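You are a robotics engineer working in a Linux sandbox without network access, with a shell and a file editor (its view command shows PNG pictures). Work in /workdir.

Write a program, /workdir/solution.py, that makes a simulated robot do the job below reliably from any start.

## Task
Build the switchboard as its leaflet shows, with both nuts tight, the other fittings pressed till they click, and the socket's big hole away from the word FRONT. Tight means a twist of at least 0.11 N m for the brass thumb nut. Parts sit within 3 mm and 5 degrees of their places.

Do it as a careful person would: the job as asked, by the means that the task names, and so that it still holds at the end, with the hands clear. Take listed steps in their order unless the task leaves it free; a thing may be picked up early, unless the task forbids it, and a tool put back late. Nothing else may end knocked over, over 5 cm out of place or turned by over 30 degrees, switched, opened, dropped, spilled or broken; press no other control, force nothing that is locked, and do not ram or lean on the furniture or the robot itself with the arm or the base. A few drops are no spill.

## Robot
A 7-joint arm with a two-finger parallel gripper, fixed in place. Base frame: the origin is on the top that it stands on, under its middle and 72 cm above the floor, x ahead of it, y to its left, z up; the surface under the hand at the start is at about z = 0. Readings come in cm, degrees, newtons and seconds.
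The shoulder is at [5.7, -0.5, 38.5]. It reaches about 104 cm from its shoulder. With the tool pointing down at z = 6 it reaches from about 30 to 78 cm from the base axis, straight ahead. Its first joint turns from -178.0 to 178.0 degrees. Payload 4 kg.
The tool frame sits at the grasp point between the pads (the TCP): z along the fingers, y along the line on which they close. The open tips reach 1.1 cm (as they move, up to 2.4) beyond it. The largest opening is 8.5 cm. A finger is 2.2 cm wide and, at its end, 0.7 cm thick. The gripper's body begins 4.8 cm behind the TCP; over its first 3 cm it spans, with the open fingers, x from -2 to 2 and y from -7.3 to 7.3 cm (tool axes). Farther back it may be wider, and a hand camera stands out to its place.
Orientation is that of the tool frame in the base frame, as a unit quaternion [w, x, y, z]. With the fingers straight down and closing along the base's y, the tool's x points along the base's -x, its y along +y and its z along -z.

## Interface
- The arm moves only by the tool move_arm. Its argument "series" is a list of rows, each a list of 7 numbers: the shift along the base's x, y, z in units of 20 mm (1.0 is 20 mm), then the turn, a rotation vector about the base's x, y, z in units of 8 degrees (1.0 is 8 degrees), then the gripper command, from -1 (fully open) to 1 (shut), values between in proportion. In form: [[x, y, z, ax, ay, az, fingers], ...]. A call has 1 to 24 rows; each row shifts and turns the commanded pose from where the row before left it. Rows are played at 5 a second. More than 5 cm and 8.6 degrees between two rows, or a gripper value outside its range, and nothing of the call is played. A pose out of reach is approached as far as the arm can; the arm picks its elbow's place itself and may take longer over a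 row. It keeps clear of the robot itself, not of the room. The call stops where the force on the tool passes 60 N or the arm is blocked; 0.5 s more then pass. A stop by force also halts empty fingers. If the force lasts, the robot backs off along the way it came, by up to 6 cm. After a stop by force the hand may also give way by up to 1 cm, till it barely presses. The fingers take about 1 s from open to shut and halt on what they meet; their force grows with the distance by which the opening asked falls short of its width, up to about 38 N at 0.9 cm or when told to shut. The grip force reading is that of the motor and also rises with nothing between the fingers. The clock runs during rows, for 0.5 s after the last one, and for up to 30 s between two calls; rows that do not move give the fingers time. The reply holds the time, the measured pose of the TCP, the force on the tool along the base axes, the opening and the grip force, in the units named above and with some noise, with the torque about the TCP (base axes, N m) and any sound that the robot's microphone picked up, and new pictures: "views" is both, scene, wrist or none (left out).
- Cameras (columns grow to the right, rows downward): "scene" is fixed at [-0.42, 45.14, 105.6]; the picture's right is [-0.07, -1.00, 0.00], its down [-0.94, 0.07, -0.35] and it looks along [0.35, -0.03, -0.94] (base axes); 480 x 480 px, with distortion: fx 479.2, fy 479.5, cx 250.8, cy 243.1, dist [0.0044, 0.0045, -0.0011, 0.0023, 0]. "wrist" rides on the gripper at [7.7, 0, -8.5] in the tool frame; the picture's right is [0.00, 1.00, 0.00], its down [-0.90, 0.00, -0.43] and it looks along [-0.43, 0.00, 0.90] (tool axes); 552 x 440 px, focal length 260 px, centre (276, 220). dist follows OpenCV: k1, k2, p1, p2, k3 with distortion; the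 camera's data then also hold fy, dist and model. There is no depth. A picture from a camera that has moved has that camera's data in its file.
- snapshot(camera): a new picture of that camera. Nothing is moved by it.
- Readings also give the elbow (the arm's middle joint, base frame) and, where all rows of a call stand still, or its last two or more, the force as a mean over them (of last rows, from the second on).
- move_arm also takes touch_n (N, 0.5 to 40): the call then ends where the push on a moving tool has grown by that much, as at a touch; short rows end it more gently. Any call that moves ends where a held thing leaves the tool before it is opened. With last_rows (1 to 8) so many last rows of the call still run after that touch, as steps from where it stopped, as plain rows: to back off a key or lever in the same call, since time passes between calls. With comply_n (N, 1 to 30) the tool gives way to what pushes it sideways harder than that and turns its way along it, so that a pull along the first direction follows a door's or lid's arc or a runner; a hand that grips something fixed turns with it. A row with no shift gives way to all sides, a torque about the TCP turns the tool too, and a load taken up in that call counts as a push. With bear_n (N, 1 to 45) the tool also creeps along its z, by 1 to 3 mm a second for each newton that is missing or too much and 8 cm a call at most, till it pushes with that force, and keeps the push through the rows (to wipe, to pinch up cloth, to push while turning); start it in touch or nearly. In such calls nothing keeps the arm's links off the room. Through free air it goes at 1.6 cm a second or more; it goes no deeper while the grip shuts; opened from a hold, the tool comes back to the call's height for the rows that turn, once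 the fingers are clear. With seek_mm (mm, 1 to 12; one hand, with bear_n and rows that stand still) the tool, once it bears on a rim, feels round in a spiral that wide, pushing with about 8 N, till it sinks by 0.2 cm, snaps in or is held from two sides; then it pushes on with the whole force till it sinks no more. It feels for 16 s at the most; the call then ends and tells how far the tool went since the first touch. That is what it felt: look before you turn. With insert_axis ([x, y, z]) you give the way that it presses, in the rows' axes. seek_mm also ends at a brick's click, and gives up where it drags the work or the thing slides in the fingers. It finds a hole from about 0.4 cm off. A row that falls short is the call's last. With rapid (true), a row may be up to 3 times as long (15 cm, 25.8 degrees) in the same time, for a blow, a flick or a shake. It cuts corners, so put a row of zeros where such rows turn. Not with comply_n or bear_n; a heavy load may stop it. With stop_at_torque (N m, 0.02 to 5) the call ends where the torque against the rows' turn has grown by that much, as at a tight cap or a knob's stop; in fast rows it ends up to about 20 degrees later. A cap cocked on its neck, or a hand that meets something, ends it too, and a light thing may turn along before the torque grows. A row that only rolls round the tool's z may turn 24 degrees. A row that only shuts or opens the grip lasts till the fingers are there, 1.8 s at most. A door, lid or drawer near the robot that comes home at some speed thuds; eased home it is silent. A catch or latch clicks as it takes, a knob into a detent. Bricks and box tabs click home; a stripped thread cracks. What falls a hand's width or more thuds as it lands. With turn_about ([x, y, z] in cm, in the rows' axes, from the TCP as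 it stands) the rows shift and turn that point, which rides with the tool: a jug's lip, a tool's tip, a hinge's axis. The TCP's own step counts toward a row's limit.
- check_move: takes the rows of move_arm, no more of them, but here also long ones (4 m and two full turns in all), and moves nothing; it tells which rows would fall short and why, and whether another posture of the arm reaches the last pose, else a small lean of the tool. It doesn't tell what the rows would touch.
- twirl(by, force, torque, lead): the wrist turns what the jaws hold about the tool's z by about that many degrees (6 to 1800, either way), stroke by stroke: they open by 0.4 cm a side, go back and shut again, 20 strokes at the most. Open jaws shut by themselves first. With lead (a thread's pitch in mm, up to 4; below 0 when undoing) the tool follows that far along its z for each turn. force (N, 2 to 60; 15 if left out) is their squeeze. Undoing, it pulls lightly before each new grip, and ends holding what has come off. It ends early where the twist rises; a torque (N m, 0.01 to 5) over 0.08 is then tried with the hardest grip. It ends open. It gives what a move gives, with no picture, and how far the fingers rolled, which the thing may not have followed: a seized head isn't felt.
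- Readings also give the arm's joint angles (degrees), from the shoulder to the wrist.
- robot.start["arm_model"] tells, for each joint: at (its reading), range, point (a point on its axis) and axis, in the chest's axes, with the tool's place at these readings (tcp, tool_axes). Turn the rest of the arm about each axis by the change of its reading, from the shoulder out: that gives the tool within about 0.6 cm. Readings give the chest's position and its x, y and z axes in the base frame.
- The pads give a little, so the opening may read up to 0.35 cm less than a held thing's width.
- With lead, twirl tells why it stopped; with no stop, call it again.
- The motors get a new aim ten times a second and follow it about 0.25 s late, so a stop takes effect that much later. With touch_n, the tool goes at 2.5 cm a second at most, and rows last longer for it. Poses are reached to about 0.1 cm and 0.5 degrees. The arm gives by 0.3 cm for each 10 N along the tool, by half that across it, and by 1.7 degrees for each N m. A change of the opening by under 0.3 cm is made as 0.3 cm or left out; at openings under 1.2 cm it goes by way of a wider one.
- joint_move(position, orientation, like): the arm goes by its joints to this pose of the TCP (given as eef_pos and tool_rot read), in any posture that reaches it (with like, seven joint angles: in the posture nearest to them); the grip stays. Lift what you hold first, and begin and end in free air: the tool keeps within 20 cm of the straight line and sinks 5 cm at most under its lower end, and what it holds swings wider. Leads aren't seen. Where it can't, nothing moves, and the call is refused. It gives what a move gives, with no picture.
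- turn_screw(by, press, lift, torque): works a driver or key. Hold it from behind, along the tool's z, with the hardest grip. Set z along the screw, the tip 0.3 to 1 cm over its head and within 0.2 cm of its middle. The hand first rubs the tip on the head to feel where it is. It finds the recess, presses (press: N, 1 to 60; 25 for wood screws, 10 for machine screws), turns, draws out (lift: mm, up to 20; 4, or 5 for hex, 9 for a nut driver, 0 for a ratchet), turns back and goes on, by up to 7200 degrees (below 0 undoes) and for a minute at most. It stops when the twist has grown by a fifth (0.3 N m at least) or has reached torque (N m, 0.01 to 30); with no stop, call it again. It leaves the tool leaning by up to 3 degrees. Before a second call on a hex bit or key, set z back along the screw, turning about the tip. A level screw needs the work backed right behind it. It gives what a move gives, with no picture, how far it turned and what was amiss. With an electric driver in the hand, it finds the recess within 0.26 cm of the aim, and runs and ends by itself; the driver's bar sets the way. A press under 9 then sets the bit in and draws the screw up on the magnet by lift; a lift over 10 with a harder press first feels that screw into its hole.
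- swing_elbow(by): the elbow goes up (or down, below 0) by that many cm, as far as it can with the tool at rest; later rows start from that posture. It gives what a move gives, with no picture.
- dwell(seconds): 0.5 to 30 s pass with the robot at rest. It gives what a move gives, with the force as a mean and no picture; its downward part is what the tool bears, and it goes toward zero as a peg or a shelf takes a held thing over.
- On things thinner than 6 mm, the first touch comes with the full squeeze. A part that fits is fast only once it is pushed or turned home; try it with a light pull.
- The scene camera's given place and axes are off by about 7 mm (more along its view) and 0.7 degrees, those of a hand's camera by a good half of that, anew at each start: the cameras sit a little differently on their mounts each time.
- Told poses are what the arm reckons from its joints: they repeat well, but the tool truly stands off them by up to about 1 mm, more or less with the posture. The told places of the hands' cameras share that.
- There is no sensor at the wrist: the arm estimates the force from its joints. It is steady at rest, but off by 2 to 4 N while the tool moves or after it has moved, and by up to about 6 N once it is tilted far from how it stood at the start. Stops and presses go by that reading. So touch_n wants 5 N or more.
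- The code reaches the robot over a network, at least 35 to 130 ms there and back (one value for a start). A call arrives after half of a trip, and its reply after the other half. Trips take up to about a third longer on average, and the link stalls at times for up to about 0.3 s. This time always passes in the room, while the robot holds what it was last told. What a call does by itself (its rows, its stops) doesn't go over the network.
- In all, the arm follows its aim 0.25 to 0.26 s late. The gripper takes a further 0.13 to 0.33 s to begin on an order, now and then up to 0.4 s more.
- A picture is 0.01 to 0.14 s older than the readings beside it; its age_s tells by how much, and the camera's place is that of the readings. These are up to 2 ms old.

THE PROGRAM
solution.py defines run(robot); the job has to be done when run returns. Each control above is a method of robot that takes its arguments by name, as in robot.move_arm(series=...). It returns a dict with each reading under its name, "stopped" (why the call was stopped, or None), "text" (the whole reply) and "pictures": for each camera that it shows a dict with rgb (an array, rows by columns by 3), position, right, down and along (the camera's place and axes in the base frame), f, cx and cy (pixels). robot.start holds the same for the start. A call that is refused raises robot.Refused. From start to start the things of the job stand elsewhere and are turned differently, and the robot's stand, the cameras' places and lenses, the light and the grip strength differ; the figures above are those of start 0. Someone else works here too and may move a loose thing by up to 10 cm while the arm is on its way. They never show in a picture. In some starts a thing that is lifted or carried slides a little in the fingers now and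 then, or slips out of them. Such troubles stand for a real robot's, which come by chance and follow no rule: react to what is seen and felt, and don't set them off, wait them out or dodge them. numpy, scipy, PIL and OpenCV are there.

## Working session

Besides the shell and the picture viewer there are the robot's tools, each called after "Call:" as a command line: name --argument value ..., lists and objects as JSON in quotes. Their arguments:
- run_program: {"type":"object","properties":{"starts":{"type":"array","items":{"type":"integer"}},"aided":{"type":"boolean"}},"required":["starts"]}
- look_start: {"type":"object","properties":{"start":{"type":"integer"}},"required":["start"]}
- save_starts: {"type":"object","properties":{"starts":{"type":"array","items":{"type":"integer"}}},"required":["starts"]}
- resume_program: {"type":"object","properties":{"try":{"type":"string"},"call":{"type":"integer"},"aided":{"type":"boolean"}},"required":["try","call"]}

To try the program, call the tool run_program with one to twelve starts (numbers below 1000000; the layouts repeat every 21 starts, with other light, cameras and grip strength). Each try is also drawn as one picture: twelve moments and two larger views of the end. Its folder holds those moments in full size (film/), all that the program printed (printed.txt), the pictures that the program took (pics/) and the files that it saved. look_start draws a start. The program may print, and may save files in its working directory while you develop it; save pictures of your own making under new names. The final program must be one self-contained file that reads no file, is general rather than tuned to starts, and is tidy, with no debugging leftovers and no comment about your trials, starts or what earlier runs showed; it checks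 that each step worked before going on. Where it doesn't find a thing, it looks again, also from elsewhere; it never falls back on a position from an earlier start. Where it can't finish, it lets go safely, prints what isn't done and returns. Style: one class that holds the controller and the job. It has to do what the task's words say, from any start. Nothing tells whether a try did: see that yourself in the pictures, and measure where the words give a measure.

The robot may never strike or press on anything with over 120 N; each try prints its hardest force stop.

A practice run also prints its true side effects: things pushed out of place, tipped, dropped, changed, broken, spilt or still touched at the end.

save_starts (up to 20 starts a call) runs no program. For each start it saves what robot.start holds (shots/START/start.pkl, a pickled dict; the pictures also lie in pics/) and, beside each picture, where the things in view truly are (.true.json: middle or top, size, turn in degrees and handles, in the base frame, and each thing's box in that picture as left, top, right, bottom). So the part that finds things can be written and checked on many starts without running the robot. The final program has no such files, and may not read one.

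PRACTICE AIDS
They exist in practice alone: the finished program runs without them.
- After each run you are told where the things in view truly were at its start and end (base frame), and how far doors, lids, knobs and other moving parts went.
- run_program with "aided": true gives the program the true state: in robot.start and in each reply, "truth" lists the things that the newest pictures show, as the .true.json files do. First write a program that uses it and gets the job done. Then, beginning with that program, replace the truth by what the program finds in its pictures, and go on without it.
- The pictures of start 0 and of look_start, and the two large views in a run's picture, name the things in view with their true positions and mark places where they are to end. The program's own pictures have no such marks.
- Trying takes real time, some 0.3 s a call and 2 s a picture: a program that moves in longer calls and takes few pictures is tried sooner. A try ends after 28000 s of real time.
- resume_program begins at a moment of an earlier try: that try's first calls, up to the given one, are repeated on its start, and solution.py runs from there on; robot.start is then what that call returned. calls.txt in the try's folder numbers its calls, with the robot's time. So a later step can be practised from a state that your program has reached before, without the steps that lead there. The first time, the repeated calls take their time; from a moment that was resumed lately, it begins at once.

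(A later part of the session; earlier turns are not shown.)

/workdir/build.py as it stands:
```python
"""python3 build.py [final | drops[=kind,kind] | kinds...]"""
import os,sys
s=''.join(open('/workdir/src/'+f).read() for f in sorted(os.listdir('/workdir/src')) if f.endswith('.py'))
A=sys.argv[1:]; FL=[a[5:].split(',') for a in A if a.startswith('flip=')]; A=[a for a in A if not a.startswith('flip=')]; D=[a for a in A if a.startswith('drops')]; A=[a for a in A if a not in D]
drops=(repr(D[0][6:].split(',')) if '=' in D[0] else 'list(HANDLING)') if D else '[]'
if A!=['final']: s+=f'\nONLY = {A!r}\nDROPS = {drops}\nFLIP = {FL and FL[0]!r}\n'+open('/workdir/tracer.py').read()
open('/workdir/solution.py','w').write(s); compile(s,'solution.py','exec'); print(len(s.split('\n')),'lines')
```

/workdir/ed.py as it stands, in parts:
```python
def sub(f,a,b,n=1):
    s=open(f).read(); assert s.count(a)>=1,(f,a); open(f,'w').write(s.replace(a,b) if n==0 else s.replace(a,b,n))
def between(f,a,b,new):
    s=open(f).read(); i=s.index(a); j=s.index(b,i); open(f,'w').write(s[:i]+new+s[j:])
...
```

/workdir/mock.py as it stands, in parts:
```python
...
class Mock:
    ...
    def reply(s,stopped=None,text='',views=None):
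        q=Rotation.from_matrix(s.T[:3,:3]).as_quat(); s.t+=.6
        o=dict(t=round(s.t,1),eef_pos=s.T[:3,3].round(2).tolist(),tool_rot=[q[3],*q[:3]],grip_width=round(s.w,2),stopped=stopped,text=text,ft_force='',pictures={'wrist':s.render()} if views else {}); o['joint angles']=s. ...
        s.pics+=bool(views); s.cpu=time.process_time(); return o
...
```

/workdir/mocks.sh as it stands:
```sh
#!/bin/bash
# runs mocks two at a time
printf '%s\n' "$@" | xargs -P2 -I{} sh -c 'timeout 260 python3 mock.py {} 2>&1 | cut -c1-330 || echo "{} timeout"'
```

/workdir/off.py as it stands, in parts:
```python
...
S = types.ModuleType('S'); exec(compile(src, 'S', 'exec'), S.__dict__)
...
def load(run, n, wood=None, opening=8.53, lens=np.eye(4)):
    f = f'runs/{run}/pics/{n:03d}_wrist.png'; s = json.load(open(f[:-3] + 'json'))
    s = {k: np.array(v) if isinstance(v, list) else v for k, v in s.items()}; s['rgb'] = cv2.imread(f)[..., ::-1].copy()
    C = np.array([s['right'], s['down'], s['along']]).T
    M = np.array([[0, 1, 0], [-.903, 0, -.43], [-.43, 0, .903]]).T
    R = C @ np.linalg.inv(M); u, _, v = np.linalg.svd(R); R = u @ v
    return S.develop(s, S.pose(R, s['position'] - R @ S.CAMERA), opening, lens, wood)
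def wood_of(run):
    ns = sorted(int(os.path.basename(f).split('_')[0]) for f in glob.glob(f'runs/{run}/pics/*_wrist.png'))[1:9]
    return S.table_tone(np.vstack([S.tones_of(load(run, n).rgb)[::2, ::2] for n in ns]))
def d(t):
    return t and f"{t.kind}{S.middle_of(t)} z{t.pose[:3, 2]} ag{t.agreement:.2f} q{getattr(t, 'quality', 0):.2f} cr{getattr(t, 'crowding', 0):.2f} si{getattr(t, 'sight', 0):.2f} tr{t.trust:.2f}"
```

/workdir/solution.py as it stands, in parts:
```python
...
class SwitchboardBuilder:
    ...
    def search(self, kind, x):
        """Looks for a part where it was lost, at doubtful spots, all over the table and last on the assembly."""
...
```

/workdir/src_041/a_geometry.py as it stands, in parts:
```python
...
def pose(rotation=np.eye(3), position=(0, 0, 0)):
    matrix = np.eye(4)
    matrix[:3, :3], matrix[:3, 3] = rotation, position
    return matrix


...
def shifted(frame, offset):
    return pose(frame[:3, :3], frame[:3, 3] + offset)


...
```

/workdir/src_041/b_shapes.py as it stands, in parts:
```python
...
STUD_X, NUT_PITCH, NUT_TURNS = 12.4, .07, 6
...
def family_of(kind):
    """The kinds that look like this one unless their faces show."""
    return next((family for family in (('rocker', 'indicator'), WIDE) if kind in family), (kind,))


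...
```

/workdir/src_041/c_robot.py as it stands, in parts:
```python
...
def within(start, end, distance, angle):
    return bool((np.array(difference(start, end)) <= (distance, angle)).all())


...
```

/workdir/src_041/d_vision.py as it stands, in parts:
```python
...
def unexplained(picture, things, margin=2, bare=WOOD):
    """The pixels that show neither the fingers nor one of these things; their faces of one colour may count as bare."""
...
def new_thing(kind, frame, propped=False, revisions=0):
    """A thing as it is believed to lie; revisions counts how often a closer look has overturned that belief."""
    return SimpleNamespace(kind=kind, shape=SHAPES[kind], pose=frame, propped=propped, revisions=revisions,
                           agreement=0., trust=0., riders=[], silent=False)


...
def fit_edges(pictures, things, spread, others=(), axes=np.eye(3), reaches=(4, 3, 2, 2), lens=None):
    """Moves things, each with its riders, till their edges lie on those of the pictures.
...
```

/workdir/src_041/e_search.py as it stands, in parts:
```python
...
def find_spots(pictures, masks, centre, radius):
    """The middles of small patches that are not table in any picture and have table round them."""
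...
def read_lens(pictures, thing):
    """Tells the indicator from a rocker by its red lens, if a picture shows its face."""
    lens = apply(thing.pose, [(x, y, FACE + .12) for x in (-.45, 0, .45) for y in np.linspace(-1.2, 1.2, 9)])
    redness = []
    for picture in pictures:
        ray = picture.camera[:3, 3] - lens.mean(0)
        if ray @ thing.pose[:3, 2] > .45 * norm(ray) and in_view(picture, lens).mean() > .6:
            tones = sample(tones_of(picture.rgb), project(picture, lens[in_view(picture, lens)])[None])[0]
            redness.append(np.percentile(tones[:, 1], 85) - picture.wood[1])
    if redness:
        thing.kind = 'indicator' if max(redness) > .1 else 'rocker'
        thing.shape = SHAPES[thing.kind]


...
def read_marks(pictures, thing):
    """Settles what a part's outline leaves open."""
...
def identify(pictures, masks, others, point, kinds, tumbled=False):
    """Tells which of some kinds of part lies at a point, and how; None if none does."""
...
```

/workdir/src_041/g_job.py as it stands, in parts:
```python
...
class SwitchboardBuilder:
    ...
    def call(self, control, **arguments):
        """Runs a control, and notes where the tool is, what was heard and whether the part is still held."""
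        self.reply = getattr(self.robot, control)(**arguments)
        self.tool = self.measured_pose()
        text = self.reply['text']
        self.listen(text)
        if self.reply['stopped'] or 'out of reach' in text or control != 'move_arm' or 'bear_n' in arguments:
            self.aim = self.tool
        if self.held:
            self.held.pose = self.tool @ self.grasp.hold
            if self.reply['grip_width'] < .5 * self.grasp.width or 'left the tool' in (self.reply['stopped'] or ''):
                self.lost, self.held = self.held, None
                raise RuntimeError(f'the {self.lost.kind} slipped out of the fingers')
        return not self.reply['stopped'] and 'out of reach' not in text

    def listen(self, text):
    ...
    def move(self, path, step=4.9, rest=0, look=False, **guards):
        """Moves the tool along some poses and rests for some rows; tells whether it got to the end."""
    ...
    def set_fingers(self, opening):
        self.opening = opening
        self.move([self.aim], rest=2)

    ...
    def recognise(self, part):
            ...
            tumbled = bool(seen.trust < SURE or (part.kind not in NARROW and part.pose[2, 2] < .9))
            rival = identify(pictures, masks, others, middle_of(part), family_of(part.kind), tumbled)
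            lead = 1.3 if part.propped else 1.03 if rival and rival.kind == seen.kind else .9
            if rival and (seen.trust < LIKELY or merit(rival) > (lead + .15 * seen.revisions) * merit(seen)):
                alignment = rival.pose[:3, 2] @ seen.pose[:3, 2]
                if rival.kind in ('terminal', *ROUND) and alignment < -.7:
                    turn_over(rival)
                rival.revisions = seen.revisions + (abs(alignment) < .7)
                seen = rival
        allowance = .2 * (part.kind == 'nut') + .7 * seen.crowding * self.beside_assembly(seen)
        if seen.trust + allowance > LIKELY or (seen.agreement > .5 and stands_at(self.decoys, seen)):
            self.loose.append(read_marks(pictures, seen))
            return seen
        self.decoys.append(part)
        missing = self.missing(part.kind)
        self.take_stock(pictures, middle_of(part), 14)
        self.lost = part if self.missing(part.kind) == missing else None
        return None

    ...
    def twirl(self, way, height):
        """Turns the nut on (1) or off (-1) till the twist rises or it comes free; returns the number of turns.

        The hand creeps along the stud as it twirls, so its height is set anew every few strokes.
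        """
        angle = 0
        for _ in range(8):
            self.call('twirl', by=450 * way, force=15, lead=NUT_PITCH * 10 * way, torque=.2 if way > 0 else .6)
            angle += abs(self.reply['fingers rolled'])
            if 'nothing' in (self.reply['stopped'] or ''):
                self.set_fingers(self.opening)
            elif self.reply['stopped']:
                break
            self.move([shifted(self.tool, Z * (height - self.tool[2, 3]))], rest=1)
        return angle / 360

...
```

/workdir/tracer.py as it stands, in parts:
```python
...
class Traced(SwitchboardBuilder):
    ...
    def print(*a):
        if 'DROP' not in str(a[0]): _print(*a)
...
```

Call:
resume_program --try "041_start195" --call 110

```text
start 195: the program ran to its end; ended at 557 s after 15 calls; force stops 0; side effects: sw nut1 is still touched; picture: runs/045_start195/film.png
truly, at the start (base frame, cm): switchboard base middle [26.0, 28.6, 3.7], turned -93.0 degrees; grid frame middle [14.0, 26.7, 0.4], turned -90.0 degrees; terminal block middle [3.1, 56.3, 0.8], turned 2.0 degrees; brass thumb nut middle [10.0, 45.2, 0.5], turned -76.0 degrees; brass thumb nut middle [19.9, 4.2, 0.5], turned -17.0 degrees; rocker module middle [23.4, 62.1, 1.1], turned -165.0 degrees; rocker module middle [31.6, 72.9, 1.1], turned 179.0 degrees; rocker module middle [51.9, 13.9, 1.1], turned -18.0 degrees; fan regulator module middle [25.8, 54.2, 2.3], turned 160.0 degrees; red indicator module middle [31.9, 8.6, 1.1], turned -84.0 degrees; socket module middle [33.0, 56.7, 1.8], turned -96.0 degrees; black charger module middle [5.1, 37.6, 1.1], turned -134.0 degrees; cover plate middle [35.8, 30.0, 0.7], turned -90.0 degrees; regulator knob middle [25.2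, 68.9, 0.8], turned -60.0 degrees; ball top middle [33.8, -7.2, 1.6], turned -90.0 degrees; arcade stick leaflet middle [53.1, -25.5, 13.3], turned -90.0 degrees
truly, at the end (base frame, cm): switchboard base middle [25.9, 28.6, 3.7], turned -93.0 degrees; grid frame middle [26.0, 28.5, 6.0], turned -93.0 degrees; terminal block middle [25.9, 28.6, 2.4], turned -93.0 degrees; brass thumb nut middle [26.6, 41.0, 6.8], turned -108.0 degrees; brass thumb nut middle [49.2, 7.1, 29.5], turned 119.0 degrees; rocker module middle [23.4, 62.1, 1.1], turned -165.0 degrees; rocker module middle [31.6, 72.9, 1.1], turned 179.0 degrees; rocker module middle [51.9, 13.9, 1.1], turned -18.0 degrees; fan regulator module middle [25.8, 54.2, 2.3], turned 160.0 degrees; red indicator module middle [31.9, 8.6, 1.1], turned -84.0 degrees; socket module middle [33.0, 56.7, 1.8], turned -96.0 degrees; black charger module middle [5.1, 37.6, 1.1], turned -134.0 degrees; cover plate middle [35.8, 30.0, 0.7], turned -90.0 degrees; regulator knob middle [25.2, 68.9, 0.8], turned -60.0 degrees; steel thumb nut middle [29.8, -1.5, 0.5], turned -90.0 degrees; shaft sleeve middle [25.8, -7.5, 1.7], turned -90.0 degrees
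t: 542.1 | eef_pos: [39.26, 27.2, 31.03] | grip_width: 1.91 | joint angles: [106.0, 32.4, 95.8, 128.5, 111.3, -46.2, 129.6] | joints allow a turn about the tool's z of: [310.0, 0.0] [ 39.3  28.   31.    0.  -29.  239.8]
REFUSED it found no way there; nothing moved
t: 546.9 | eef_pos: [39.26, 27.22, 30.98] | grip_width: 1.91 | joint angles: [102.3, 48.7, 107.9, 128.6, 103.7, -67.3, -13.4] | joints allow a turn about the tool's z of: [160.0, -160.0] [ 39.3  28.   31.    0.  -29.   90. ]
REFUSED it found no way there; nothing moved
t: 550.2 | eef_pos: [39.25, 27.25, 31.0] | grip_width: 1.91 | joint angles: [100.1, 55.1, 112.3, 128.4, 102.0, -75.8, -102.1] | joints allow a turn about the tool's z of: [70.0, -250.0] [ 39.3  28.   31.   -0.  -29.   -0. ]
REFUSED it found no way there; nothing moved
t: 553.8 | eef_pos: [39.23, 27.28, 30.96] | grip_width: 1.91 | joint angles: [90.8, 71.9, 125.3, 128.4, 97.4, -101.1, -175.2] | out of reach, approached as far as the arm can: row 12 (row 12: joint 7 at its end (1 is at the shoulder); short by 0.0 cm and 6.0 degrees) | joints allow a turn about the tool's z of: [0.0, -350.0] [ 39.   28.   31.    0.6 -29.  -75.7]
REFUSED it found no way there; nothing moved
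t: 557.0 | eef_pos: [48.43, 6.93, 30.95] | grip_width: 1.91 | joint angles: [66.4, 63.2, 118.2, 128.6, 99.5, -87.1, -100.8] | joints allow a turn about the tool's z of: [70.0, -280.0] [  9.3  28.   31.   -0.  -29.   -0. ]
REFUSED it found no way there; nothing moved
```

```bash
cd /workdir; cat > e62.py <<'EOF'
from ed import *
sub(d, "agreement=0., trust=0., riders=[], silent=False)", "agreement=0., trust=0., riders=[], red=False, silent=False)")
sub(e, '''    """Tells the indicator from a rocker by its red lens, if a picture shows its face."""''',
 '''    """Tells the indicator from a rocker by its red lens; as glare can wash that out, one sight of it is enough."""''')
sub(e, '''    if redness:
        thing.kind = 'indicator' if max(redness) > .1 else 'rocker'
''', '''    if redness or thing.red:
        thing.red = thing.red or max(redness) > .1
        thing.kind = 'indicator' if thing.red else 'rocker'
''')
sub(g, '''                seen = rival
        allowance''', '''                seen = rival
        seen.red = seen.red or part.red
        allowance''')
sub(g, '''        if self.reply['stopped'] or 'out of reach' in text or control != 'move_arm' or 'bear_n' in arguments:
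            self.aim = self.tool
''', '''        cut_short = self.reply['stopped'] or 'out of reach' in text
        drifted = 'views' in arguments and not within(self.tool, self.aim, .3, 1.5)
        if cut_short or drifted or control != 'move_arm' or 'bear_n' in arguments:
            self.aim = self.tool
''')
sub(g, "        return not self.reply['stopped'] and 'out of reach' not in text\n", "        return not cut_short\n")
between(g, "        The hand creeps along the stud", "            self.move([shifted(self.tool, Z * (height", '''        The hand creeps along the stud as it twirls, so its height is set anew every few strokes. The twist is only
        estimated, so a rise counts when the nut will go no further at the next try either.
        """
        angle = 0
        for _ in range(9):
            self.call('twirl', by=450 * way, force=15, lead=NUT_PITCH * 10 * way, torque=.2 if way > 0 else .6)
            rolled, reason = abs(self.reply['fingers rolled']), self.reply['stopped'] or ''
            angle += rolled
            if 'nothing' in reason:
                self.set_fingers(self.opening)
            elif reason and not (way > 0 and 'torque' in reason and rolled > 30):
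                break
''')
EOF
cat ed.py; PYTHONPATH=. python3 e62.py; diff -r src_041 src; grep -n "read_marks\|read_lens" src/*.py; grep -n "twirl" -A14 mock.py | head -40
```

```text
def sub(f,a,b,n=1):
    s=open(f).read(); assert s.count(a)>=1,(f,a); open(f,'w').write(s.replace(a,b) if n==0 else s.replace(a,b,n))
def between(f,a,b,new):
    s=open(f).read(); i=s.index(a); j=s.index(b,i); open(f,'w').write(s[:i]+new+s[j:])
a,b,c,d,e,f,g=['/workdir/src/'+n for n in 'a_geometry.py b_shapes.py c_robot.py d_vision.py e_search.py f_plan.py g_job.py'.split()]
t,m='/workdir/tracer.py','/workdir/mock.py'
diff -r src_041/d_vision.py src/d_vision.py
153c153
<                            agreement=0., trust=0., riders=[], silent=False)
---
>                            agreement=0., trust=0., riders=[], red=False, silent=False)
diff -r src_041/e_search.py src/e_search.py
120c120
<     """Tells the indicator from a rocker by its red lens, if a picture shows its face."""
---
>     """Tells the indicator from a rocker by its red lens; as glare can wash that out, one sight of it is enough."""
128,129c128,130
<     if redness:
<         thing.kind = 'indicator' if max(redness) > .1 else 'rocker'
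---
>     if redness or thing.red:
>         thing.red = thing.red or max(redness) > .1
>         thing.kind = 'indicator' if thing.red else 'rocker'
diff -r src_041/g_job.py src/g_job.py
47c47,49
<         if self.reply['stopped'] or 'out of reach' in text or control != 'move_arm' or 'bear_n' in arguments:
---
>         cut_short = self.reply['stopped'] or 'out of reach' in text
>         drifted = 'views' in arguments and not within(self.tool, self.aim, .3, 1.5)
>         if cut_short or drifted or control != 'move_arm' or 'bear_n' in arguments:
54c56
<         return not self.reply['stopped'] and 'out of reach' not in text
---
>         return not cut_short
418a421
>         seen.red = seen.red or part.red
752c755,756
<         The hand creeps along the stud as it twirls, so its height is set anew every few strokes.
---
>         The hand creeps along the stud as it twirls, so its height is set anew every few strokes. The twist is only
>         estimated, so a rise counts when the nut will go no further at the next try either.
755c759
<         for _ in range(8):
---
>         for _ in range(9):
757,758c761,763
<             angle += abs(self.reply['fingers rolled'])
<             if 'nothing' in (self.reply['stopped'] or ''):
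---
>             rolled, reason = abs(self.reply['fingers rolled']), self.reply['stopped'] or ''
>             angle += rolled
>             if 'nothing' in reason:
760c765
<             elif self.reply['stopped']:
---
>             elif reason and not (way > 0 and 'torque' in reason and rolled > 30):
src/e_search.py:119:def read_lens(pictures, thing):
src/e_search.py:185:def read_marks(pictures, thing):
src/e_search.py:192:        read_lens(pictures, thing)
src/e_search.py:280:    return read_marks(pictures, max(finalists, key=merit))
src/g_job.py:424:            self.loose.append(read_marks(pictures, seen))
src/g_job.py:652:            self.grasp.hold = inv(self.tool) @ read_marks([picture], self.held).pose
116:    def twirl(s,**k):
117-        s.tick(); s.t+=160; t=min((t for t in s.things if t.kind=='nut'),key=lambda t:norm(t.pose[:3,3]-s.T[:3,3])); t.pose[2,3]=6.4; t.fast=1; s.T=shifted(s.T,-.45*Z); d=s.rng.uniform(-200,0)-s.q[4]-s.q[6]; path=np.array([s.T@level(0,0,0,-a) for a in np.linspace(0,d,30)]); s.cmd=s.T=path[-1]
118-        for G in path: s.q=ik(s.q,G)
119-        return {**s.reply('the twist at the wrist rose to the torque asked for'), 'fingers rolled': 2180}
120-    def joint_move(s,position,orientation,like): s.t+=4; s.warn.append('joint_move'); s.q=ik(ik(np.array(like),s.T),s.T); return s.reply()
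121-ATTEMPTS=2
122-class Test(Traced):
123-    k=0
124-    def say(s,text): s.lines.append(text); s.out.write(text+'\n'); s.out.flush()
125-    def dump(s): pass
126-    def picture(s):
127-        s.k+=1
128-        if s.k<=8: return pic(s.robot.r.L[s.k],s.lens,s.wood)
129-        return super().picture()
130-    def update_map(s,pictures):
```

```bash
cd /workdir; python3 - <<'EOF'
s=open('mock.py').read()
s=s.replace("t.pose[2,3]=6.4; t.fast=1;","again=getattr(t,'fast',0); t.pose[2,3]=6.4; t.fast=1;").replace("'fingers rolled': 2180}","'fingers rolled': 2 if again else 2180}")
open('mock.py','w').write(s)
EOF
python3 build.py; cat > ln.py <<'EOF'
from off import *
run='041_start201'; wood=wood_of(run)
Ps=[load(run,n,wood) for n in (305,307)]; masks=[S.unexplained(P,[]) for P in Ps]
for spot in S.find_spots(Ps,masks,np.array([8,-30,0.]),8):
    t=S.identify(Ps,masks,[],spot,S.family_of('rocker'),True); print(d(t),t and t.red)
    if t and t.red:
        P=load(run,303,wood,6.1)
        for red in (False,True):
            s=S.new_thing(t.kind,t.pose); S.fit_edges([P],[s],S.ON_TABLE,[],reaches=(7,4,3,2)); s.red=red; print(' close look, remembered red',red,'->',S.read_marks([P],s).kind)
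EOF
python3 ln.py; ./mocks.sh 6,s1,s4 12,s3
```

```text
2253 lines
indicator[  5.9  -35.4    1.86] z[-0. -0.  1.] ag0.77 q0.51 cr0.14 si1.00 tr1.14 True
 close look, remembered red False -> rocker
 close look, remembered red True -> indicator
Setback: the grid slipped out of the fingers.
The switchboard is built.
== 12,s3 t 1293 compute 83 calls 356 pics 48 lifts 21 refusals 0 noway 0 swings 12 [] []
Setback: the terminal slipped out of the fingers.
Setback: the terminal slipped out of the fingers.
The switchboard is built.
== 6,s1,s4 t 1355 compute 91 calls 407 pics 60 lifts 24 refusals 3 noway 0 swings 11 [] []
```

```bash
cd /workdir; python3 build.py final; awk 'length>120' solution.py | wc -l; sed -n 1,32p solution.py; python3 - <<'EOF'
import ast,re,collections
s=open('/workdir/solution.py').read(); t=ast.parse(s)
names=[n.name for n in ast.walk(t) if isinstance(n,(ast.FunctionDef,ast.ClassDef))]
for n in t.body:
    if isinstance(n,ast.Assign): names+=[x.id for tg in n.targets for x in ast.walk(tg) if isinstance(x,ast.Name)]
    if isinstance(n,(ast.Import,ast.ImportFrom)): names+=[(a.asname or a.name) for a in n.names]
print('unused:',[n for n in names if len(re.findall(r'\b'+n+r'\b',s))<2])
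print([l for l in s.split('\n') if re.search(r'\b(trial|debug|start \d|run \d|earlier run|practice)\b',l,re.I)])
print('classes',[n.name for n in t.body if isinstance(n,ast.ClassDef)])
EOF
cp solution.py sol_046.py; cp -r src src_046
```

```text
2111 lines
0
"""Builds the switchboard as its leaflet shows.

Lengths are in cm, angles in degrees, and poses are 4 x 4 matrices in the robot's base frame.
A part's frame has its origin in the middle of its underside, x along the board (to the right as
seen from FRONT), y away from FRONT and z up.
"""
from contextlib import suppress
from functools import lru_cache
from itertools import product
from types import SimpleNamespace

import cv2
import numpy as np
from scipy.spatial.transform import Rotation

# ---------------------------------------------------------------------------------------------
# Poses

X, Y, Z = np.eye(3)
inv = np.linalg.inv
norm = np.linalg.norm


def pose(rotation=np.eye(3), position=(0, 0, 0)):
    matrix = np.eye(4)
    matrix[:3, :3], matrix[:3, 3] = rotation, position
    return matrix


def turn(vector):
    """The rotation matrix of a rotation vector."""
    return cv2.Rodrigues(np.radians(np.asarray(vector, float)))[0]
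unused: ['__init__']
[]
classes ['SwitchboardBuilder']
```

Call:
run_program --starts '[203,204,205,206,207,208,209,210,211,212,216,222]' --aided false

```text
start 203: the program ran to its end; ended at 1131 s after 379 calls; force stops 0; side effects: none; picture: runs/046_start203/film.png
truly, at the start (base frame, cm): switchboard base middle [26.2, 39.7, 3.7], turned -90.0 degrees; grid frame middle [16.6, 36.2, 0.4], turned -87.0 degrees; terminal block middle [18.4, 65.6, 0.8], turned 55.0 degrees; brass thumb nut middle [18.7, 55.8, 0.5], turned 6.0 degrees; brass thumb nut middle [27.9, 20.3, 0.5], turned 123.0 degrees; rocker module middle [1.6, 52.5, 1.1], turned -5.0 degrees; rocker module middle [2.3, 67.0, 1.1], turned 129.0 degrees; rocker module middle [5.2, 26.9, 1.1], turned 172.0 degrees; fan regulator module middle [30.6, 76.7, 2.3], turned -132.0 degrees; red indicator module middle [32.5, 11.9, 1.1], turned 147.0 degrees; socket module middle [36.3, 56.8, 1.8], turned 67.0 degrees; black charger module middle [29.4, 65.3, 1.1], turned 77.0 degrees; cover plate middle [35.9, 35.5, 0.7], turned -90.0 degrees; regulator knob middle [46.8, 68.5, 0.8], turned 61.0 degrees; switchboard leaflet middle [51.5, 40.9, 13.3], turned -93.0 degrees
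truly, at the end (base frame, cm): switchboard base middle [26.2, 39.5, 3.7], turned -89.0 degrees; grid frame middle [26.2, 39.4, 6.0], turned -89.0 degrees; rocker module middle [26.1, 46.5, 6.2], turned -89.0 degrees; rocker module middle [26.1, 44.1, 6.2], turned 91.0 degrees; rocker module middle [26.0, 48.8, 6.2], turned -89.0 degrees; fan regulator module middle [26.2, 40.6, 6.5], turned -89.0 degrees; red indicator module middle [26.3, 37.1, 6.1], turned -89.0 degrees; socket module middle [26.3, 33.5, 6.0], turned -89.0 degrees; black charger module middle [26.4, 30.0, 6.0], turned -89.0 degrees; cover plate middle [26.2, 39.4, 7.1], turned -89.0 degrees; regulator knob middle [26.2, 40.6, 8.6], turned 89.0 degrees; switchboard leaflet middle [51.7, 40.6, 13.3], turned -93.0 degrees; steel thumb nut middle [23.8, 3.5, 0.5], turned -90.0 degrees; steel thumb nut middle [29.8, 3.5, 0.5], turned -90.0 degrees
The switchboard is built.

start 204: the program ran to its end; ended at 1170 s after 424 calls; force stops 0; side effects: none; picture: runs/046_start204/film.png
truly, at the start (base frame, cm): switchboard base middle [31.1, 37.4, 3.7], turned -89.0 degrees; grid frame middle [17.5, 41.7, 0.4], turned -96.0 degrees; terminal block middle [38.1, 68.0, 0.8], turned -56.0 degrees; brass thumb nut middle [17.6, 61.8, 0.5], turned -116.0 degrees; brass thumb nut middle [20.0, 23.5, 0.5], turned 90.0 degrees; rocker module middle [40.5, 59.1, 1.1], turned 160.0 degrees; rocker module middle [24.1, 67.1, 1.1], turned 143.0 degrees; rocker module middle [44.9, 11.0, 1.1], turned 177.0 degrees; fan regulator module middle [35.4, 77.1, 2.3], turned -24.0 degrees; red indicator module middle [35.3, 14.0, 1.1], turned 16.0 degrees; socket module middle [18.2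, 75.2, 1.8], turned 83.0 degrees; black charger module middle [43.5, 81.7, 1.1], turned 127.0 degrees; cover plate middle [40.8, 40.0, 0.7], turned -90.0 degrees; regulator knob middle [34.2, 57.8, 0.8], turned 11.0 degrees; steel thumb nut middle [34.8, 8.5, 0.5], turned -90.0 degrees; ball top middle [38.8, 2.8, 1.6], turned -90.0 degrees
truly, at the end (base frame, cm): switchboard base middle [30.9, 37.5, 3.7], turned -89.0 degrees; grid frame middle [31.0, 37.6, 6.0], turned -89.0 degrees; rocker module middle [30.9, 44.6, 6.2], turned -89.0 degrees; rocker module middle [30.9, 42.3, 6.2], turned 91.0 degrees; rocker module middle [30.8, 47.0, 6.2], turned -89.0 degrees; fan regulator module middle [31.0, 38.7, 6.5], turned -89.0 degrees; red indicator module middle [31.0, 35.2, 6.1], turned -89.0 degrees; socket module middle [31.1, 31.7, 6.0], turned -89.0 degrees; black charger module middle [31.1, 28.2, 6.0], turned -89.0 degrees; cover plate middle [31.0, 37.6, 7.1], turned -89.0 degrees; regulator knob middle [31.0, 38.7, 8.6], turned -18.0 degrees; switchboard leaflet middle [57.0, 46.3, 13.3], turned -92.0 degrees; steel thumb nut middle [28.8, 8.5, 0.5], turned -90.0 degrees; steel thumb nut middle [34.8, 8.5, 0.5], turned -90.0 degrees; shaft sleeve middle [30.8, 2.5, 1.7], turned -90.0 degrees; dust washer middle [22.3, 3.5, 0.6], turned -90.0 degrees
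The switchboard is built.

start 205: the program ran to its end; ended at 1159 s after 404 calls; force stops 0; side effects: none; picture: runs/046_start205/film.png
truly, at the start (base frame, cm): switchboard base middle [30.5, 44.1, 3.7], turned -94.0 degrees; grid frame middle [20.0, 47.2, 0.4], turned -87.0 degrees; terminal block middle [40.8, 74.5, 0.8], turned 43.0 degrees; brass thumb nut middle [12.0, 61.3, 0.5], turned -107.0 degrees; brass thumb nut middle [11.1, 30.8, 0.5], turned -56.0 degrees; rocker module middle [29.9, 85.4, 1.1], turned -32.0 degrees; rocker module middle [13.6, 70.2, 1.1], turned 175.0 degrees; rocker module middle [35.5, 22.5, 1.1], turned -21.0 degrees; fan regulator module middle [40.6, 83.4, 2.3], turned 179.0 degrees; red indicator module middle [50.6, 27.2, 1.1], turned 163.0 degrees; socket module middle [7.1, 48.5, 1.8], turned 53.0 degrees; black charger module middle [20.2, 76.7, 1.1], turned -4.0 degrees; cover plate middle [40.8, 44.5, 0.7], turned -92.0 degrees; regulator knob middle [39.5, 62.6, 0.8], turned 34.0 degrees
truly, at the end (base frame, cm): switchboard base middle [30.5, 44.2, 3.7], turned -94.0 degrees; grid frame middle [30.5, 44.2, 6.0], turned -95.0 degrees; rocker module middle [30.9, 48.8, 6.2], turned -95.0 degrees; rocker module middle [31.1, 51.2, 6.2], turned -95.0 degrees; rocker module middle [31.3, 53.5, 6.2], turned -95.0 degrees; fan regulator module middle [30.6, 45.3, 6.5], turned -95.0 degrees; red indicator module middle [30.3, 41.8, 6.1], turned -94.0 degrees; socket module middle [30.0, 38.3, 6.0], turned -95.0 degrees; black charger module middle [29.7, 34.8, 6.0], turned -95.0 degrees; cover plate middle [30.5, 44.2, 7.1], turned -94.0 degrees; regulator knob middle [30.6, 45.3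, 8.6], turned 25.0 degrees; steel thumb nut middle [28.8, 13.5, 0.5], turned -90.0 degrees; steel thumb nut middle [34.8, 13.5, 0.5], turned -90.0 degrees; shaft sleeve middle [30.8, 7.5, 1.7], turned -90.0 degrees; dust washer middle [22.3, 8.5, 0.6], turned -90.0 degrees; switchboard leaflet middle [56.7, 56.8, 13.3], turned -88.0 degrees
Setback: the cover slipped out of the fingers.
The switchboard is built.

start 206: the program ran to its end; ended at 1123 s after 395 calls; force stops 0; side effects: none; picture: runs/046_start206/film.png
truly, at the start (base frame, cm): switchboard base middle [30.9, -26.9, 3.7], turned -180.0 degrees; grid frame middle [26.6, -13.2, 0.4], turned 176.0 degrees; terminal block middle [54.1, -37.0, 0.8], turned -94.0 degrees; brass thumb nut middle [46.6, -12.7, 0.5], turned -56.0 degrees; brass thumb nut middle [4.4, -20.5, 0.5], turned -176.0 degrees; rocker module middle [74.1, -30.9, 1.1], turned -40.0 degrees; rocker module middle [61.4, -15.5, 1.1], turned 10.0 degrees; rocker module middle [7.0, -47.6, 1.1], turned 123.0 degrees; fan regulator module middle [65.3, -29.2, 2.3], turned -97.0 degrees; red indicator module middle [4.2, -26.3, 1.1], turned -129.0 degrees; socket module middle [66.8, -40.7, 1.8], turned 125.0 degrees; black charger module middle [57.6, -27.5, 1.1], turned 75.0 degrees; cover plate middle [31.9, -37.3, 0.7], turned -179.0 degrees; regulator knob middle [50.8, -27.5, 0.8], turned 143.0 degrees; switchboard leaflet middle [39.0, -52.3, 13.3], turned -179.0 degrees; steel thumb nut middle [-1.5, -29.8, 0.5], turned 180.0 degrees
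truly, at the end (base frame, cm): switchboard base middle [30.8, -27.0, 3.7], turned -180.0 degrees; grid frame middle [30.8, -27.1, 6.0], turned -180.0 degrees; rocker module middle [35.5, -27.1, 6.2], turned 180.0 degrees; rocker module middle [37.9, -27.1, 6.2], turned -180.0 degrees; rocker module middle [40.2, -27.1, 6.2], turned -180.0 degrees; fan regulator module middle [32.0, -27.1, 6.5], turned -180.0 degrees; red indicator module middle [28.5, -27.1, 6.1], turned 0.0 degrees; socket module middle [24.9, -27.1, 6.0], turned -180.0 degrees; black charger module middle [21.4, -27.1, 6.0], turned -180.0 degrees; cover plate middle [30.8, -27.1, 7.1], turned 180.0 degrees; regulator knob middle [32.0, -27.1, 8.6], turned 113.0 degrees; switchboard leaflet middle [39.0, -52.3, 13.3], turned -179.0 degrees
Setback: the fingers met something on the way to the grid.
Setback: the rocker slipped out of the fingers.
The switchboard is built.

start 207: the program ran to its end; ended at 1998 s after 524 calls; force stops 0; side effects: none; picture: runs/046_start207/film.png
truly, at the start (base frame, cm): switchboard base middle [25.5, 38.4, 3.7], turned -88.0 degrees; grid frame middle [11.7, 35.4, 0.4], turned -82.0 degrees; terminal block middle [23.4, 79.2, 0.8], turned 104.0 degrees; brass thumb nut middle [13.6, 63.5, 0.5], turned -75.0 degrees; brass thumb nut middle [14.5, 15.7, 0.5], turned -112.0 degrees; rocker module middle [36.2, 55.6, 1.1], turned 144.0 degrees; rocker module middle [37.5, 64.7, 1.1], turned 100.0 degrees; rocker module middle [41.4, 14.1, 1.1], turned 27.0 degrees; fan regulator module middle [11.3, 56.2, 2.3], turned -145.0 degrees; red indicator module middle [30.2, 10.7, 1.1], turned 27.0 degrees; socket module middle [36.4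, 81.3, 1.8], turned -23.0 degrees; black charger module middle [30.7, 67.1, 1.1], turned -154.0 degrees; cover plate middle [36.1, 33.0, 0.7], turned -94.0 degrees; regulator knob middle [26.2, 60.1, 0.8], turned -39.0 degrees; switchboard leaflet middle [51.9, 42.0, 13.3], turned -90.0 degrees
truly, at the end (base frame, cm): switchboard base middle [25.5, 38.3, 3.7], turned -87.0 degrees; grid frame middle [25.4, 38.3, 6.0], turned -87.0 degrees; terminal block middle [25.5, 38.3, 2.4], turned 93.0 degrees; brass thumb nut middle [24.9, 50.7, 6.8], turned -76.0 degrees; brass thumb nut middle [26.0, 25.9, 6.8], turned -106.0 degrees; rocker module middle [25.0, 47.7, 6.2], turned 93.0 degrees; rocker module middle [25.1, 45.3, 6.2], turned -87.0 degrees; rocker module middle [50.4, 6.3, 1.1], turned 32.0 degrees; fan regulator module middle [11.3, 56.2, 2.3], turned -145.0 degrees; red indicator module middle [12.1, 34.4, 1.1], turned 120.0 degrees; socket module middle [36.4, 81.3, 1.8], turned -23.0 degrees; black charger module middle [30.7, 67.1, 1.1], turned -154.0 degrees; cover plate middle [36.1, 33.0, 0.7], turned -94.0 degrees; regulator knob middle [26.2, 60.1, 0.8], turned -39.0 degrees; ball top middle [33.8, -2.2, 1.6], turned -90.0 degrees; steel thumb nut middle [29.8, 3.5, 0.5], turned -90.0 degrees
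Setback: there is no place to set the rocker down.
Setback: there is no place to set the rocker down.
Setback: there is no place to set the rocker down.
Setback: there is no place to set the rocker down.
Setback: there is no place to set the rocker down.
Setback: there is no place to set the rocker down.
Setback: there is no place to set the rocker down.
Setback: there is no place to set the rocker down.
Setback: there is no place to set the rocker down.
Setback: there is no place to set the rocker down.
Setback: there is no place to set the rocker down.
Not fitted: rocker, regulator, indicator, socket, charger, cover, knob.

start 208: the program ran to its end; ended at 1159 s after 415 calls; force stops 0; side effects: none; picture: runs/046_start208/film.png
truly, at the start (base frame, cm): switchboard base middle [30.3, 35.0, 3.7], turned -90.0 degrees; grid frame middle [8.6, 40.4, 0.4], turned 94.0 degrees; terminal block middle [42.3, 76.3, 0.8], turned -31.0 degrees; brass thumb nut middle [20.3, 42.5, 0.5], turned 108.0 degrees; brass thumb nut middle [19.4, 20.9, 0.5], turned 139.0 degrees; rocker module middle [7.0, 60.0, 1.1], turned 30.0 degrees; rocker module middle [18.0, 51.1, 1.1], turned -23.0 degrees; rocker module middle [28.5, 9.6, 1.1], turned 54.0 degrees; fan regulator module middle [51.0, 72.9, 2.3], turned -165.0 degrees; red indicator module middle [35.8, 12.0, 1.1], turned 11.0 degrees; socket module middle [39.4, 53.6, 1.8], turned 128.0 degrees; black charger module middle [23.7, 60.9, 1.1], turned -25.0 degrees; cover plate middle [39.3, 32.6, 0.7], turned 91.0 degrees; regulator knob middle [19.6, 36.4, 0.8], turned 95.0 degrees
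truly, at the end (base frame, cm): switchboard base middle [30.2, 35.0, 3.7], turned -90.0 degrees; grid frame middle [30.2, 34.9, 6.0], turned -90.0 degrees; rocker module middle [30.2, 39.6, 6.2], turned -90.0 degrees; rocker module middle [30.2, 42.0, 6.2], turned -90.0 degrees; rocker module middle [30.2, 44.3, 6.2], turned -90.0 degrees; fan regulator module middle [30.2, 36.1, 6.5], turned -90.0 degrees; red indicator module middle [30.2, 32.6, 6.1], turned -90.0 degrees; socket module middle [30.2, 29.1, 6.0], turned -90.0 degrees; black charger module middle [30.2, 25.5, 6.0], turned -90.0 degrees; cover plate middle [30.2, 34.9, 7.1], turned 90.0 degrees; regulator knob middle [30.2, 36.1, 8.6], turned 66.0 degrees; switchboard leaflet middle [57.4, 46.1, 13.3], turned -89.0 degrees; steel thumb nut middle [28.8, 3.5, 0.5], turned -90.0 degrees; steel thumb nut middle [34.8, 3.5, 0.5], turned -90.0 degrees
The switchboard is built.

start 209: the program ran to its end; ended at 1069 s after 370 calls; force stops 0; side effects: none; picture: runs/046_start209/film.png
truly, at the start (base frame, cm): switchboard base middle [28.8, 27.5, 3.7], turned -90.0 degrees; grid frame middle [20.3, 25.0, 0.4], turned -90.0 degrees; terminal block middle [24.5, 51.8, 0.8], turned -86.0 degrees; brass thumb nut middle [31.4, 47.7, 0.5], turned 57.0 degrees; brass thumb nut middle [32.8, 2.4, 0.5], turned -102.0 degrees; rocker module middle [42.3, 63.0, 1.1], turned 87.0 degrees; rocker module middle [31.5, 54.7, 1.1], turned 59.0 degrees; rocker module middle [13.6, 31.5, 1.1], turned 167.0 degrees; fan regulator module middle [8.7, 45.4, 2.3], turned 69.0 degrees; red indicator module middle [53.1, 0.6, 1.1], turned -1.0 degrees; socket module middle [51.7, 61.6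, 1.8], turned 122.0 degrees; black charger module middle [26.5, 69.5, 1.1], turned 81.0 degrees; cover plate middle [40.3, 24.6, 0.7], turned -89.0 degrees; regulator knob middle [41.1, 53.1, 0.8], turned -53.0 degrees; switchboard leaflet middle [56.5, 31.7, 13.3], turned -86.0 degrees; steel thumb nut middle [34.8, -6.5, 0.5], turned -90.0 degrees
truly, at the end (base frame, cm): switchboard base middle [28.9, 27.4, 3.7], turned -90.0 degrees; grid frame middle [28.8, 27.5, 6.0], turned -90.0 degrees; rocker module middle [28.8, 32.2, 6.2], turned 90.0 degrees; rocker module middle [28.8, 34.5, 6.2], turned -89.0 degrees; rocker module middle [28.8, 36.9, 6.2], turned -90.0 degrees; fan regulator module middle [28.8, 28.6, 6.5], turned 90.0 degrees; red indicator module middle [28.9, 25.1, 6.1], turned -89.0 degrees; socket module middle [28.9, 21.6, 6.0], turned -90.0 degrees; black charger module middle [28.9, 18.1, 6.0], turned 90.0 degrees; cover plate middle [28.8, 27.5, 7.1], turned -90.0 degrees; regulator knob middle [28.8, 28.6, 8.6], turned -53.0 degrees; switchboard leaflet middle [56.5, 31.7, 13.3], turned -86.0 degrees
The switchboard is built.

start 210: the program ran to its end; ended at 1113 s after 378 calls; force stops 0; side effects: none; picture: runs/046_start210/film.png
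truly, at the start (base frame, cm): switchboard base middle [29.6, 35.3, 3.7], turned -88.0 degrees; grid frame middle [20.1, 32.2, 0.4], turned -90.0 degrees; terminal block middle [27.1, 70.2, 0.8], turned -75.0 degrees; brass thumb nut middle [36.0, 64.8, 0.5], turned -4.0 degrees; brass thumb nut middle [21.4, 11.8, 0.5], turned -52.0 degrees; rocker module middle [21.6, 56.6, 1.1], turned -92.0 degrees; rocker module middle [52.7, 77.3, 1.1], turned -58.0 degrees; rocker module middle [38.2, 12.5, 1.1], turned -80.0 degrees; fan regulator module middle [12.4, 49.5, 2.3], turned 51.0 degrees; red indicator module middle [52.8, 8.8, 1.1], turned 133.0 degrees; socket module middle [23.9, 79.8, 1.8], turned 77.0 degrees; black charger module middle [39.7, 59.4, 1.1], turned 55.0 degrees; cover plate middle [40.1, 31.5, 0.7], turned -90.0 degrees; regulator knob middle [12.2, 35.5, 0.8], turned -139.0 degrees; switchboard leaflet middle [57.0, 45.8, 13.3], turned -88.0 degrees; steel thumb nut middle [34.8, 3.5, 0.5], turned -90.0 degrees
truly, at the end (base frame, cm): switchboard base middle [29.6, 35.2, 3.7], turned -89.0 degrees; grid frame middle [29.6, 35.2, 6.0], turned -89.0 degrees; rocker module middle [29.4, 42.3, 6.2], turned -89.0 degrees; rocker module middle [29.5, 39.9, 6.2], turned 91.0 degrees; rocker module middle [29.4, 44.6, 6.2], turned -89.0 degrees; fan regulator module middle [29.6, 36.4, 6.5], turned 91.0 degrees; red indicator module middle [29.6, 32.9, 6.1], turned -89.0 degrees; socket module middle [29.7, 29.3, 6.0], turned -89.0 degrees; black charger module middle [29.8, 25.8, 6.0], turned -89.0 degrees; cover plate middle [29.6, 35.2, 7.1], turned -89.0 degrees; regulator knob middle [29.6, 36.4, 8.6], turned -168.0 degrees; switchboard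 leaflet middle [57.0, 45.8, 13.3], turned -88.0 degrees; steel thumb nut middle [28.8, 3.5, 0.5], turned -90.0 degrees; steel thumb nut middle [34.8, 3.5, 0.5], turned -90.0 degrees
The switchboard is built.

start 211: the program ran to its end; ended at 1133 s after 396 calls; force stops 0; side effects: none; picture: runs/046_start211/film.png
truly, at the start (base frame, cm): switchboard base middle [31.2, 30.1, 3.7], turned -88.0 degrees; grid frame middle [18.8, 30.1, 0.4], turned -99.0 degrees; terminal block middle [35.2, 50.9, 0.8], turned -46.0 degrees; brass thumb nut middle [19.1, 47.8, 0.5], turned 103.0 degrees; brass thumb nut middle [13.4, 12.1, 0.5], turned -64.0 degrees; rocker module middle [14.1, 62.2, 1.1], turned 131.0 degrees; rocker module middle [26.2, 50.7, 1.1], turned -45.0 degrees; rocker module middle [23.5, 6.4, 1.1], turned 26.0 degrees; fan regulator module middle [44.6, 68.6, 2.3], turned 3.0 degrees; red indicator module middle [44.3, 10.2, 1.1], turned 114.0 degrees; socket module middle [28.2, 60.4, 1.8], turned -177.0 degrees; black charger module middle [17.1, 71.0, 1.1], turned -7.0 degrees; cover plate middle [40.8, 30.0, 0.7], turned -90.0 degrees; regulator knob middle [31.4, 77.4, 0.8], turned -52.0 degrees; switchboard leaflet middle [56.0, 37.2, 13.3], turned -91.0 degrees
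truly, at the end (base frame, cm): switchboard base middle [31.1, 30.2, 3.7], turned -88.0 degrees; grid frame middle [31.2, 30.1, 6.0], turned -88.0 degrees; rocker module middle [31.0, 34.8, 6.2], turned 92.0 degrees; rocker module middle [30.9, 37.2, 6.2], turned -88.0 degrees; rocker module middle [30.8, 39.5, 6.2], turned 92.0 degrees; fan regulator module middle [31.2, 31.3, 6.5], turned 92.0 degrees; red indicator module middle [31.3, 27.8, 6.1], turned -88.0 degrees; socket module middle [31.4, 24.3, 6.0], turned -88.0 degrees; black charger module middle [31.6, 20.7, 6.0], turned -88.0 degrees; cover plate middle [31.2, 30.1, 7.1], turned -88.0 degrees; regulator knob middle [31.2, 31.3, 8.6], turned -80.0 degrees; switchboard leaflet middle [56.0, 37.2, 13.3], turned -91.0 degrees; steel thumb nut middle [34.8, -1.5, 0.5], turned -90.0 degrees; steel thumb nut middle [28.8, -1.5, 0.5], turned -90.0 degrees
Setback: the regulator slipped out of the fingers.
The switchboard is built.

start 212: the program ran to its end; ended at 1203 s after 432 calls; force stops 0; side effects: none; picture: runs/046_start212/film.png
truly, at the start (base frame, cm): switchboard base middle [29.7, 32.5, 3.7], turned -89.0 degrees; grid frame middle [15.8, 30.6, 0.4], turned -102.0 degrees; terminal block middle [33.5, 60.7, 0.8], turned 175.0 degrees; brass thumb nut middle [24.6, 59.5, 0.5], turned -93.0 degrees; brass thumb nut middle [33.6, 2.7, 0.5], turned 40.0 degrees; rocker module middle [15.1, 62.0, 1.1], turned -56.0 degrees; rocker module middle [33.0, 75.2, 1.1], turned 49.0 degrees; rocker module middle [51.0, 7.3, 1.1], turned 25.0 degrees; fan regulator module middle [11.9, 73.1, 2.3], turned 11.0 degrees; red indicator module middle [40.1, 9.7, 1.1],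 turned 39.0 degrees; socket module middle [17.9, 50.9, 1.8], turned 142.0 degrees; black charger module middle [25.1, 65.3, 1.1], turned -90.0 degrees; cover plate middle [41.6, 28.8, 0.7], turned -90.0 degrees; regulator knob middle [42.7, 74.6, 0.8], turned -69.0 degrees; switchboard leaflet middle [56.7, 40.4, 13.3], turned -88.0 degrees; steel thumb nut middle [34.8, -1.5, 0.5], turned -90.0 degrees
truly, at the end (base frame, cm): switchboard base middle [29.7, 32.5, 3.7], turned -89.0 degrees; grid frame middle [29.7, 32.5, 6.0], turned -89.0 degrees; rocker module middle [29.5, 41.9, 6.2], turned -89.0 degrees; rocker module middle [29.5, 39.6, 6.2], turned 91.0 degrees; rocker module middle [29.6, 37.2, 6.2], turned 92.0 degrees; fan regulator module middle [29.7, 33.7, 6.5], turned -89.0 degrees; red indicator module middle [29.8, 30.2, 6.1], turned -88.0 degrees; socket module middle [29.9, 26.7, 6.0], turned -89.0 degrees; black charger module middle [30.0, 23.1, 6.0], turned -88.0 degrees; cover plate middle [29.7, 32.5, 7.1], turned -89.0 degrees; regulator knob middle [29.7, 33.7, 8.6], turned -66.0 degrees; switchboard leaflet middle [56.7, 40.4, 13.3], turned -88.0 degrees
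The switchboard is built.

start 216: the program ran to its end; ended at 1211 s after 415 calls; force stops 0; side effects: none; picture: runs/046_start216/film.png
truly, at the start (base frame, cm): switchboard base middle [26.0, 28.6, 3.7], turned -93.0 degrees; grid frame middle [14.0, 26.7, 0.4], turned -90.0 degrees; terminal block middle [3.1, 56.3, 0.8], turned 2.0 degrees; brass thumb nut middle [10.0, 45.2, 0.5], turned -76.0 degrees; brass thumb nut middle [19.9, 4.2, 0.5], turned -17.0 degrees; rocker module middle [23.4, 62.1, 1.1], turned -165.0 degrees; rocker module middle [31.6, 72.9, 1.1], turned 179.0 degrees; rocker module middle [51.9, 13.9, 1.1], turned -18.0 degrees; fan regulator module middle [25.8, 54.2, 2.3], turned 160.0 degrees; red indicator module middle [31.9, 8.6, 1.1], turned -84.0 degrees; socket module middle [33.0, 56.7, 1.8], turned -96.0 degrees; black charger module middle [5.1, 37.6, 1.1], turned -134.0 degrees; cover plate middle [35.8, 30.0, 0.7], turned -90.0 degrees; regulator knob middle [25.2, 68.9, 0.8], turned -60.0 degrees; switchboard leaflet middle [51.8, 47.2, 13.3], turned -86.0 degrees; steel thumb nut middle [29.8, -1.5, 0.5], turned -90.0 degrees
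truly, at the end (base frame, cm): switchboard base middle [26.2, 28.6, 3.7], turned -92.0 degrees; grid frame middle [26.2, 28.6, 6.0], turned -92.0 degrees; rocker module middle [26.4, 35.7, 6.2], turned -92.0 degrees; rocker module middle [26.4, 33.3, 6.2], turned 88.0 degrees; rocker module middle [26.5, 38.0, 6.2], turned -92.0 degrees; fan regulator module middle [26.3, 29.8, 6.5], turned 88.0 degrees; red indicator module middle [26.2, 26.3, 6.1], turned 88.0 degrees; socket module middle [26.0, 22.7, 6.0], turned -92.0 degrees; black charger module middle [25.9, 19.2, 6.0], turned -91.0 degrees; cover plate middle [26.2, 28.6, 7.1], turned -92.0 degrees; regulator knob middle [26.3, 29.8, 8.6], turned -93.0 degrees; switchboard leaflet middle [51.8, 47.2, 13.3], turned -86.0 degrees
Setback: the rocker slipped out of the fingers.
Setback: the rocker slipped out of the fingers.
Setback: the charger slipped out of the fingers.
The switchboard is built.

start 222: the program ran to its end; ended at 1211 s after 413 calls; force stops 0; side effects: none; picture: runs/046_start222/film.png
truly, at the start (base frame, cm): switchboard base middle [30.5, 3.7, 3.7], turned -88.0 degrees; grid frame middle [20.5, 6.1, 0.4], turned -94.0 degrees; terminal block middle [17.5, 28.2, 0.8], turned 5.0 degrees; brass thumb nut middle [30.5, 24.4, 0.5], turned -90.0 degrees; rocker module middle [19.9, 35.5, 1.1], turned -63.0 degrees; rocker module middle [35.4, 47.7, 1.1], turned 108.0 degrees; rocker module middle [39.6, -17.6, 1.1], turned -158.0 degrees; fan regulator module middle [8.3, 34.9, 2.3], turned -111.0 degrees; red indicator module middle [20.5, -22.1, 1.1], turned 83.0 degrees; socket module middle [51.0, 39.3, 1.8], turned 127.0 degrees; black charger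 module middle [45.7, 50.3, 1.1], turned 111.0 degrees; cover plate middle [40.2, 6.9, 0.7], turned -89.0 degrees; regulator knob middle [25.2, 23.9, 0.8], turned -62.0 degrees; switchboard leaflet middle [56.3, 5.9, 13.3], turned -92.0 degrees; steel thumb nut middle [34.8, -26.5, 0.5], turned -90.0 degrees; ball top middle [38.8, -32.2, 1.6], turned -90.0 degrees
truly, at the end (base frame, cm): switchboard base middle [30.8, 3.8, 3.7], turned -87.0 degrees; grid frame middle [30.8, 3.9, 6.0], turned -87.0 degrees; rocker module middle [30.4, 10.9, 6.2], turned -87.0 degrees; rocker module middle [30.5, 8.6, 6.2], turned 93.0 degrees; rocker module middle [30.3, 13.3, 6.2], turned -87.0 degrees; fan regulator module middle [30.7, 5.1, 6.5], turned -87.0 degrees; red indicator module middle [30.9, 1.5, 6.1], turned -87.0 degrees; socket module middle [31.1, -2.0, 6.0], turned -87.0 degrees; black charger module middle [31.2, -5.5, 6.0], turned 93.0 degrees; cover plate middle [30.8, 3.9, 7.1], turned -87.0 degrees; regulator knob middle [30.7, 5.1, 8.6], turned -119.0 degrees; switchboard leaflet middle [56.3, 5.9, 13.3], turned -92.0 degrees
Setback: the terminal slipped out of the fingers.
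Setback: the grid slipped out of the fingers.
The switchboard is built.
```

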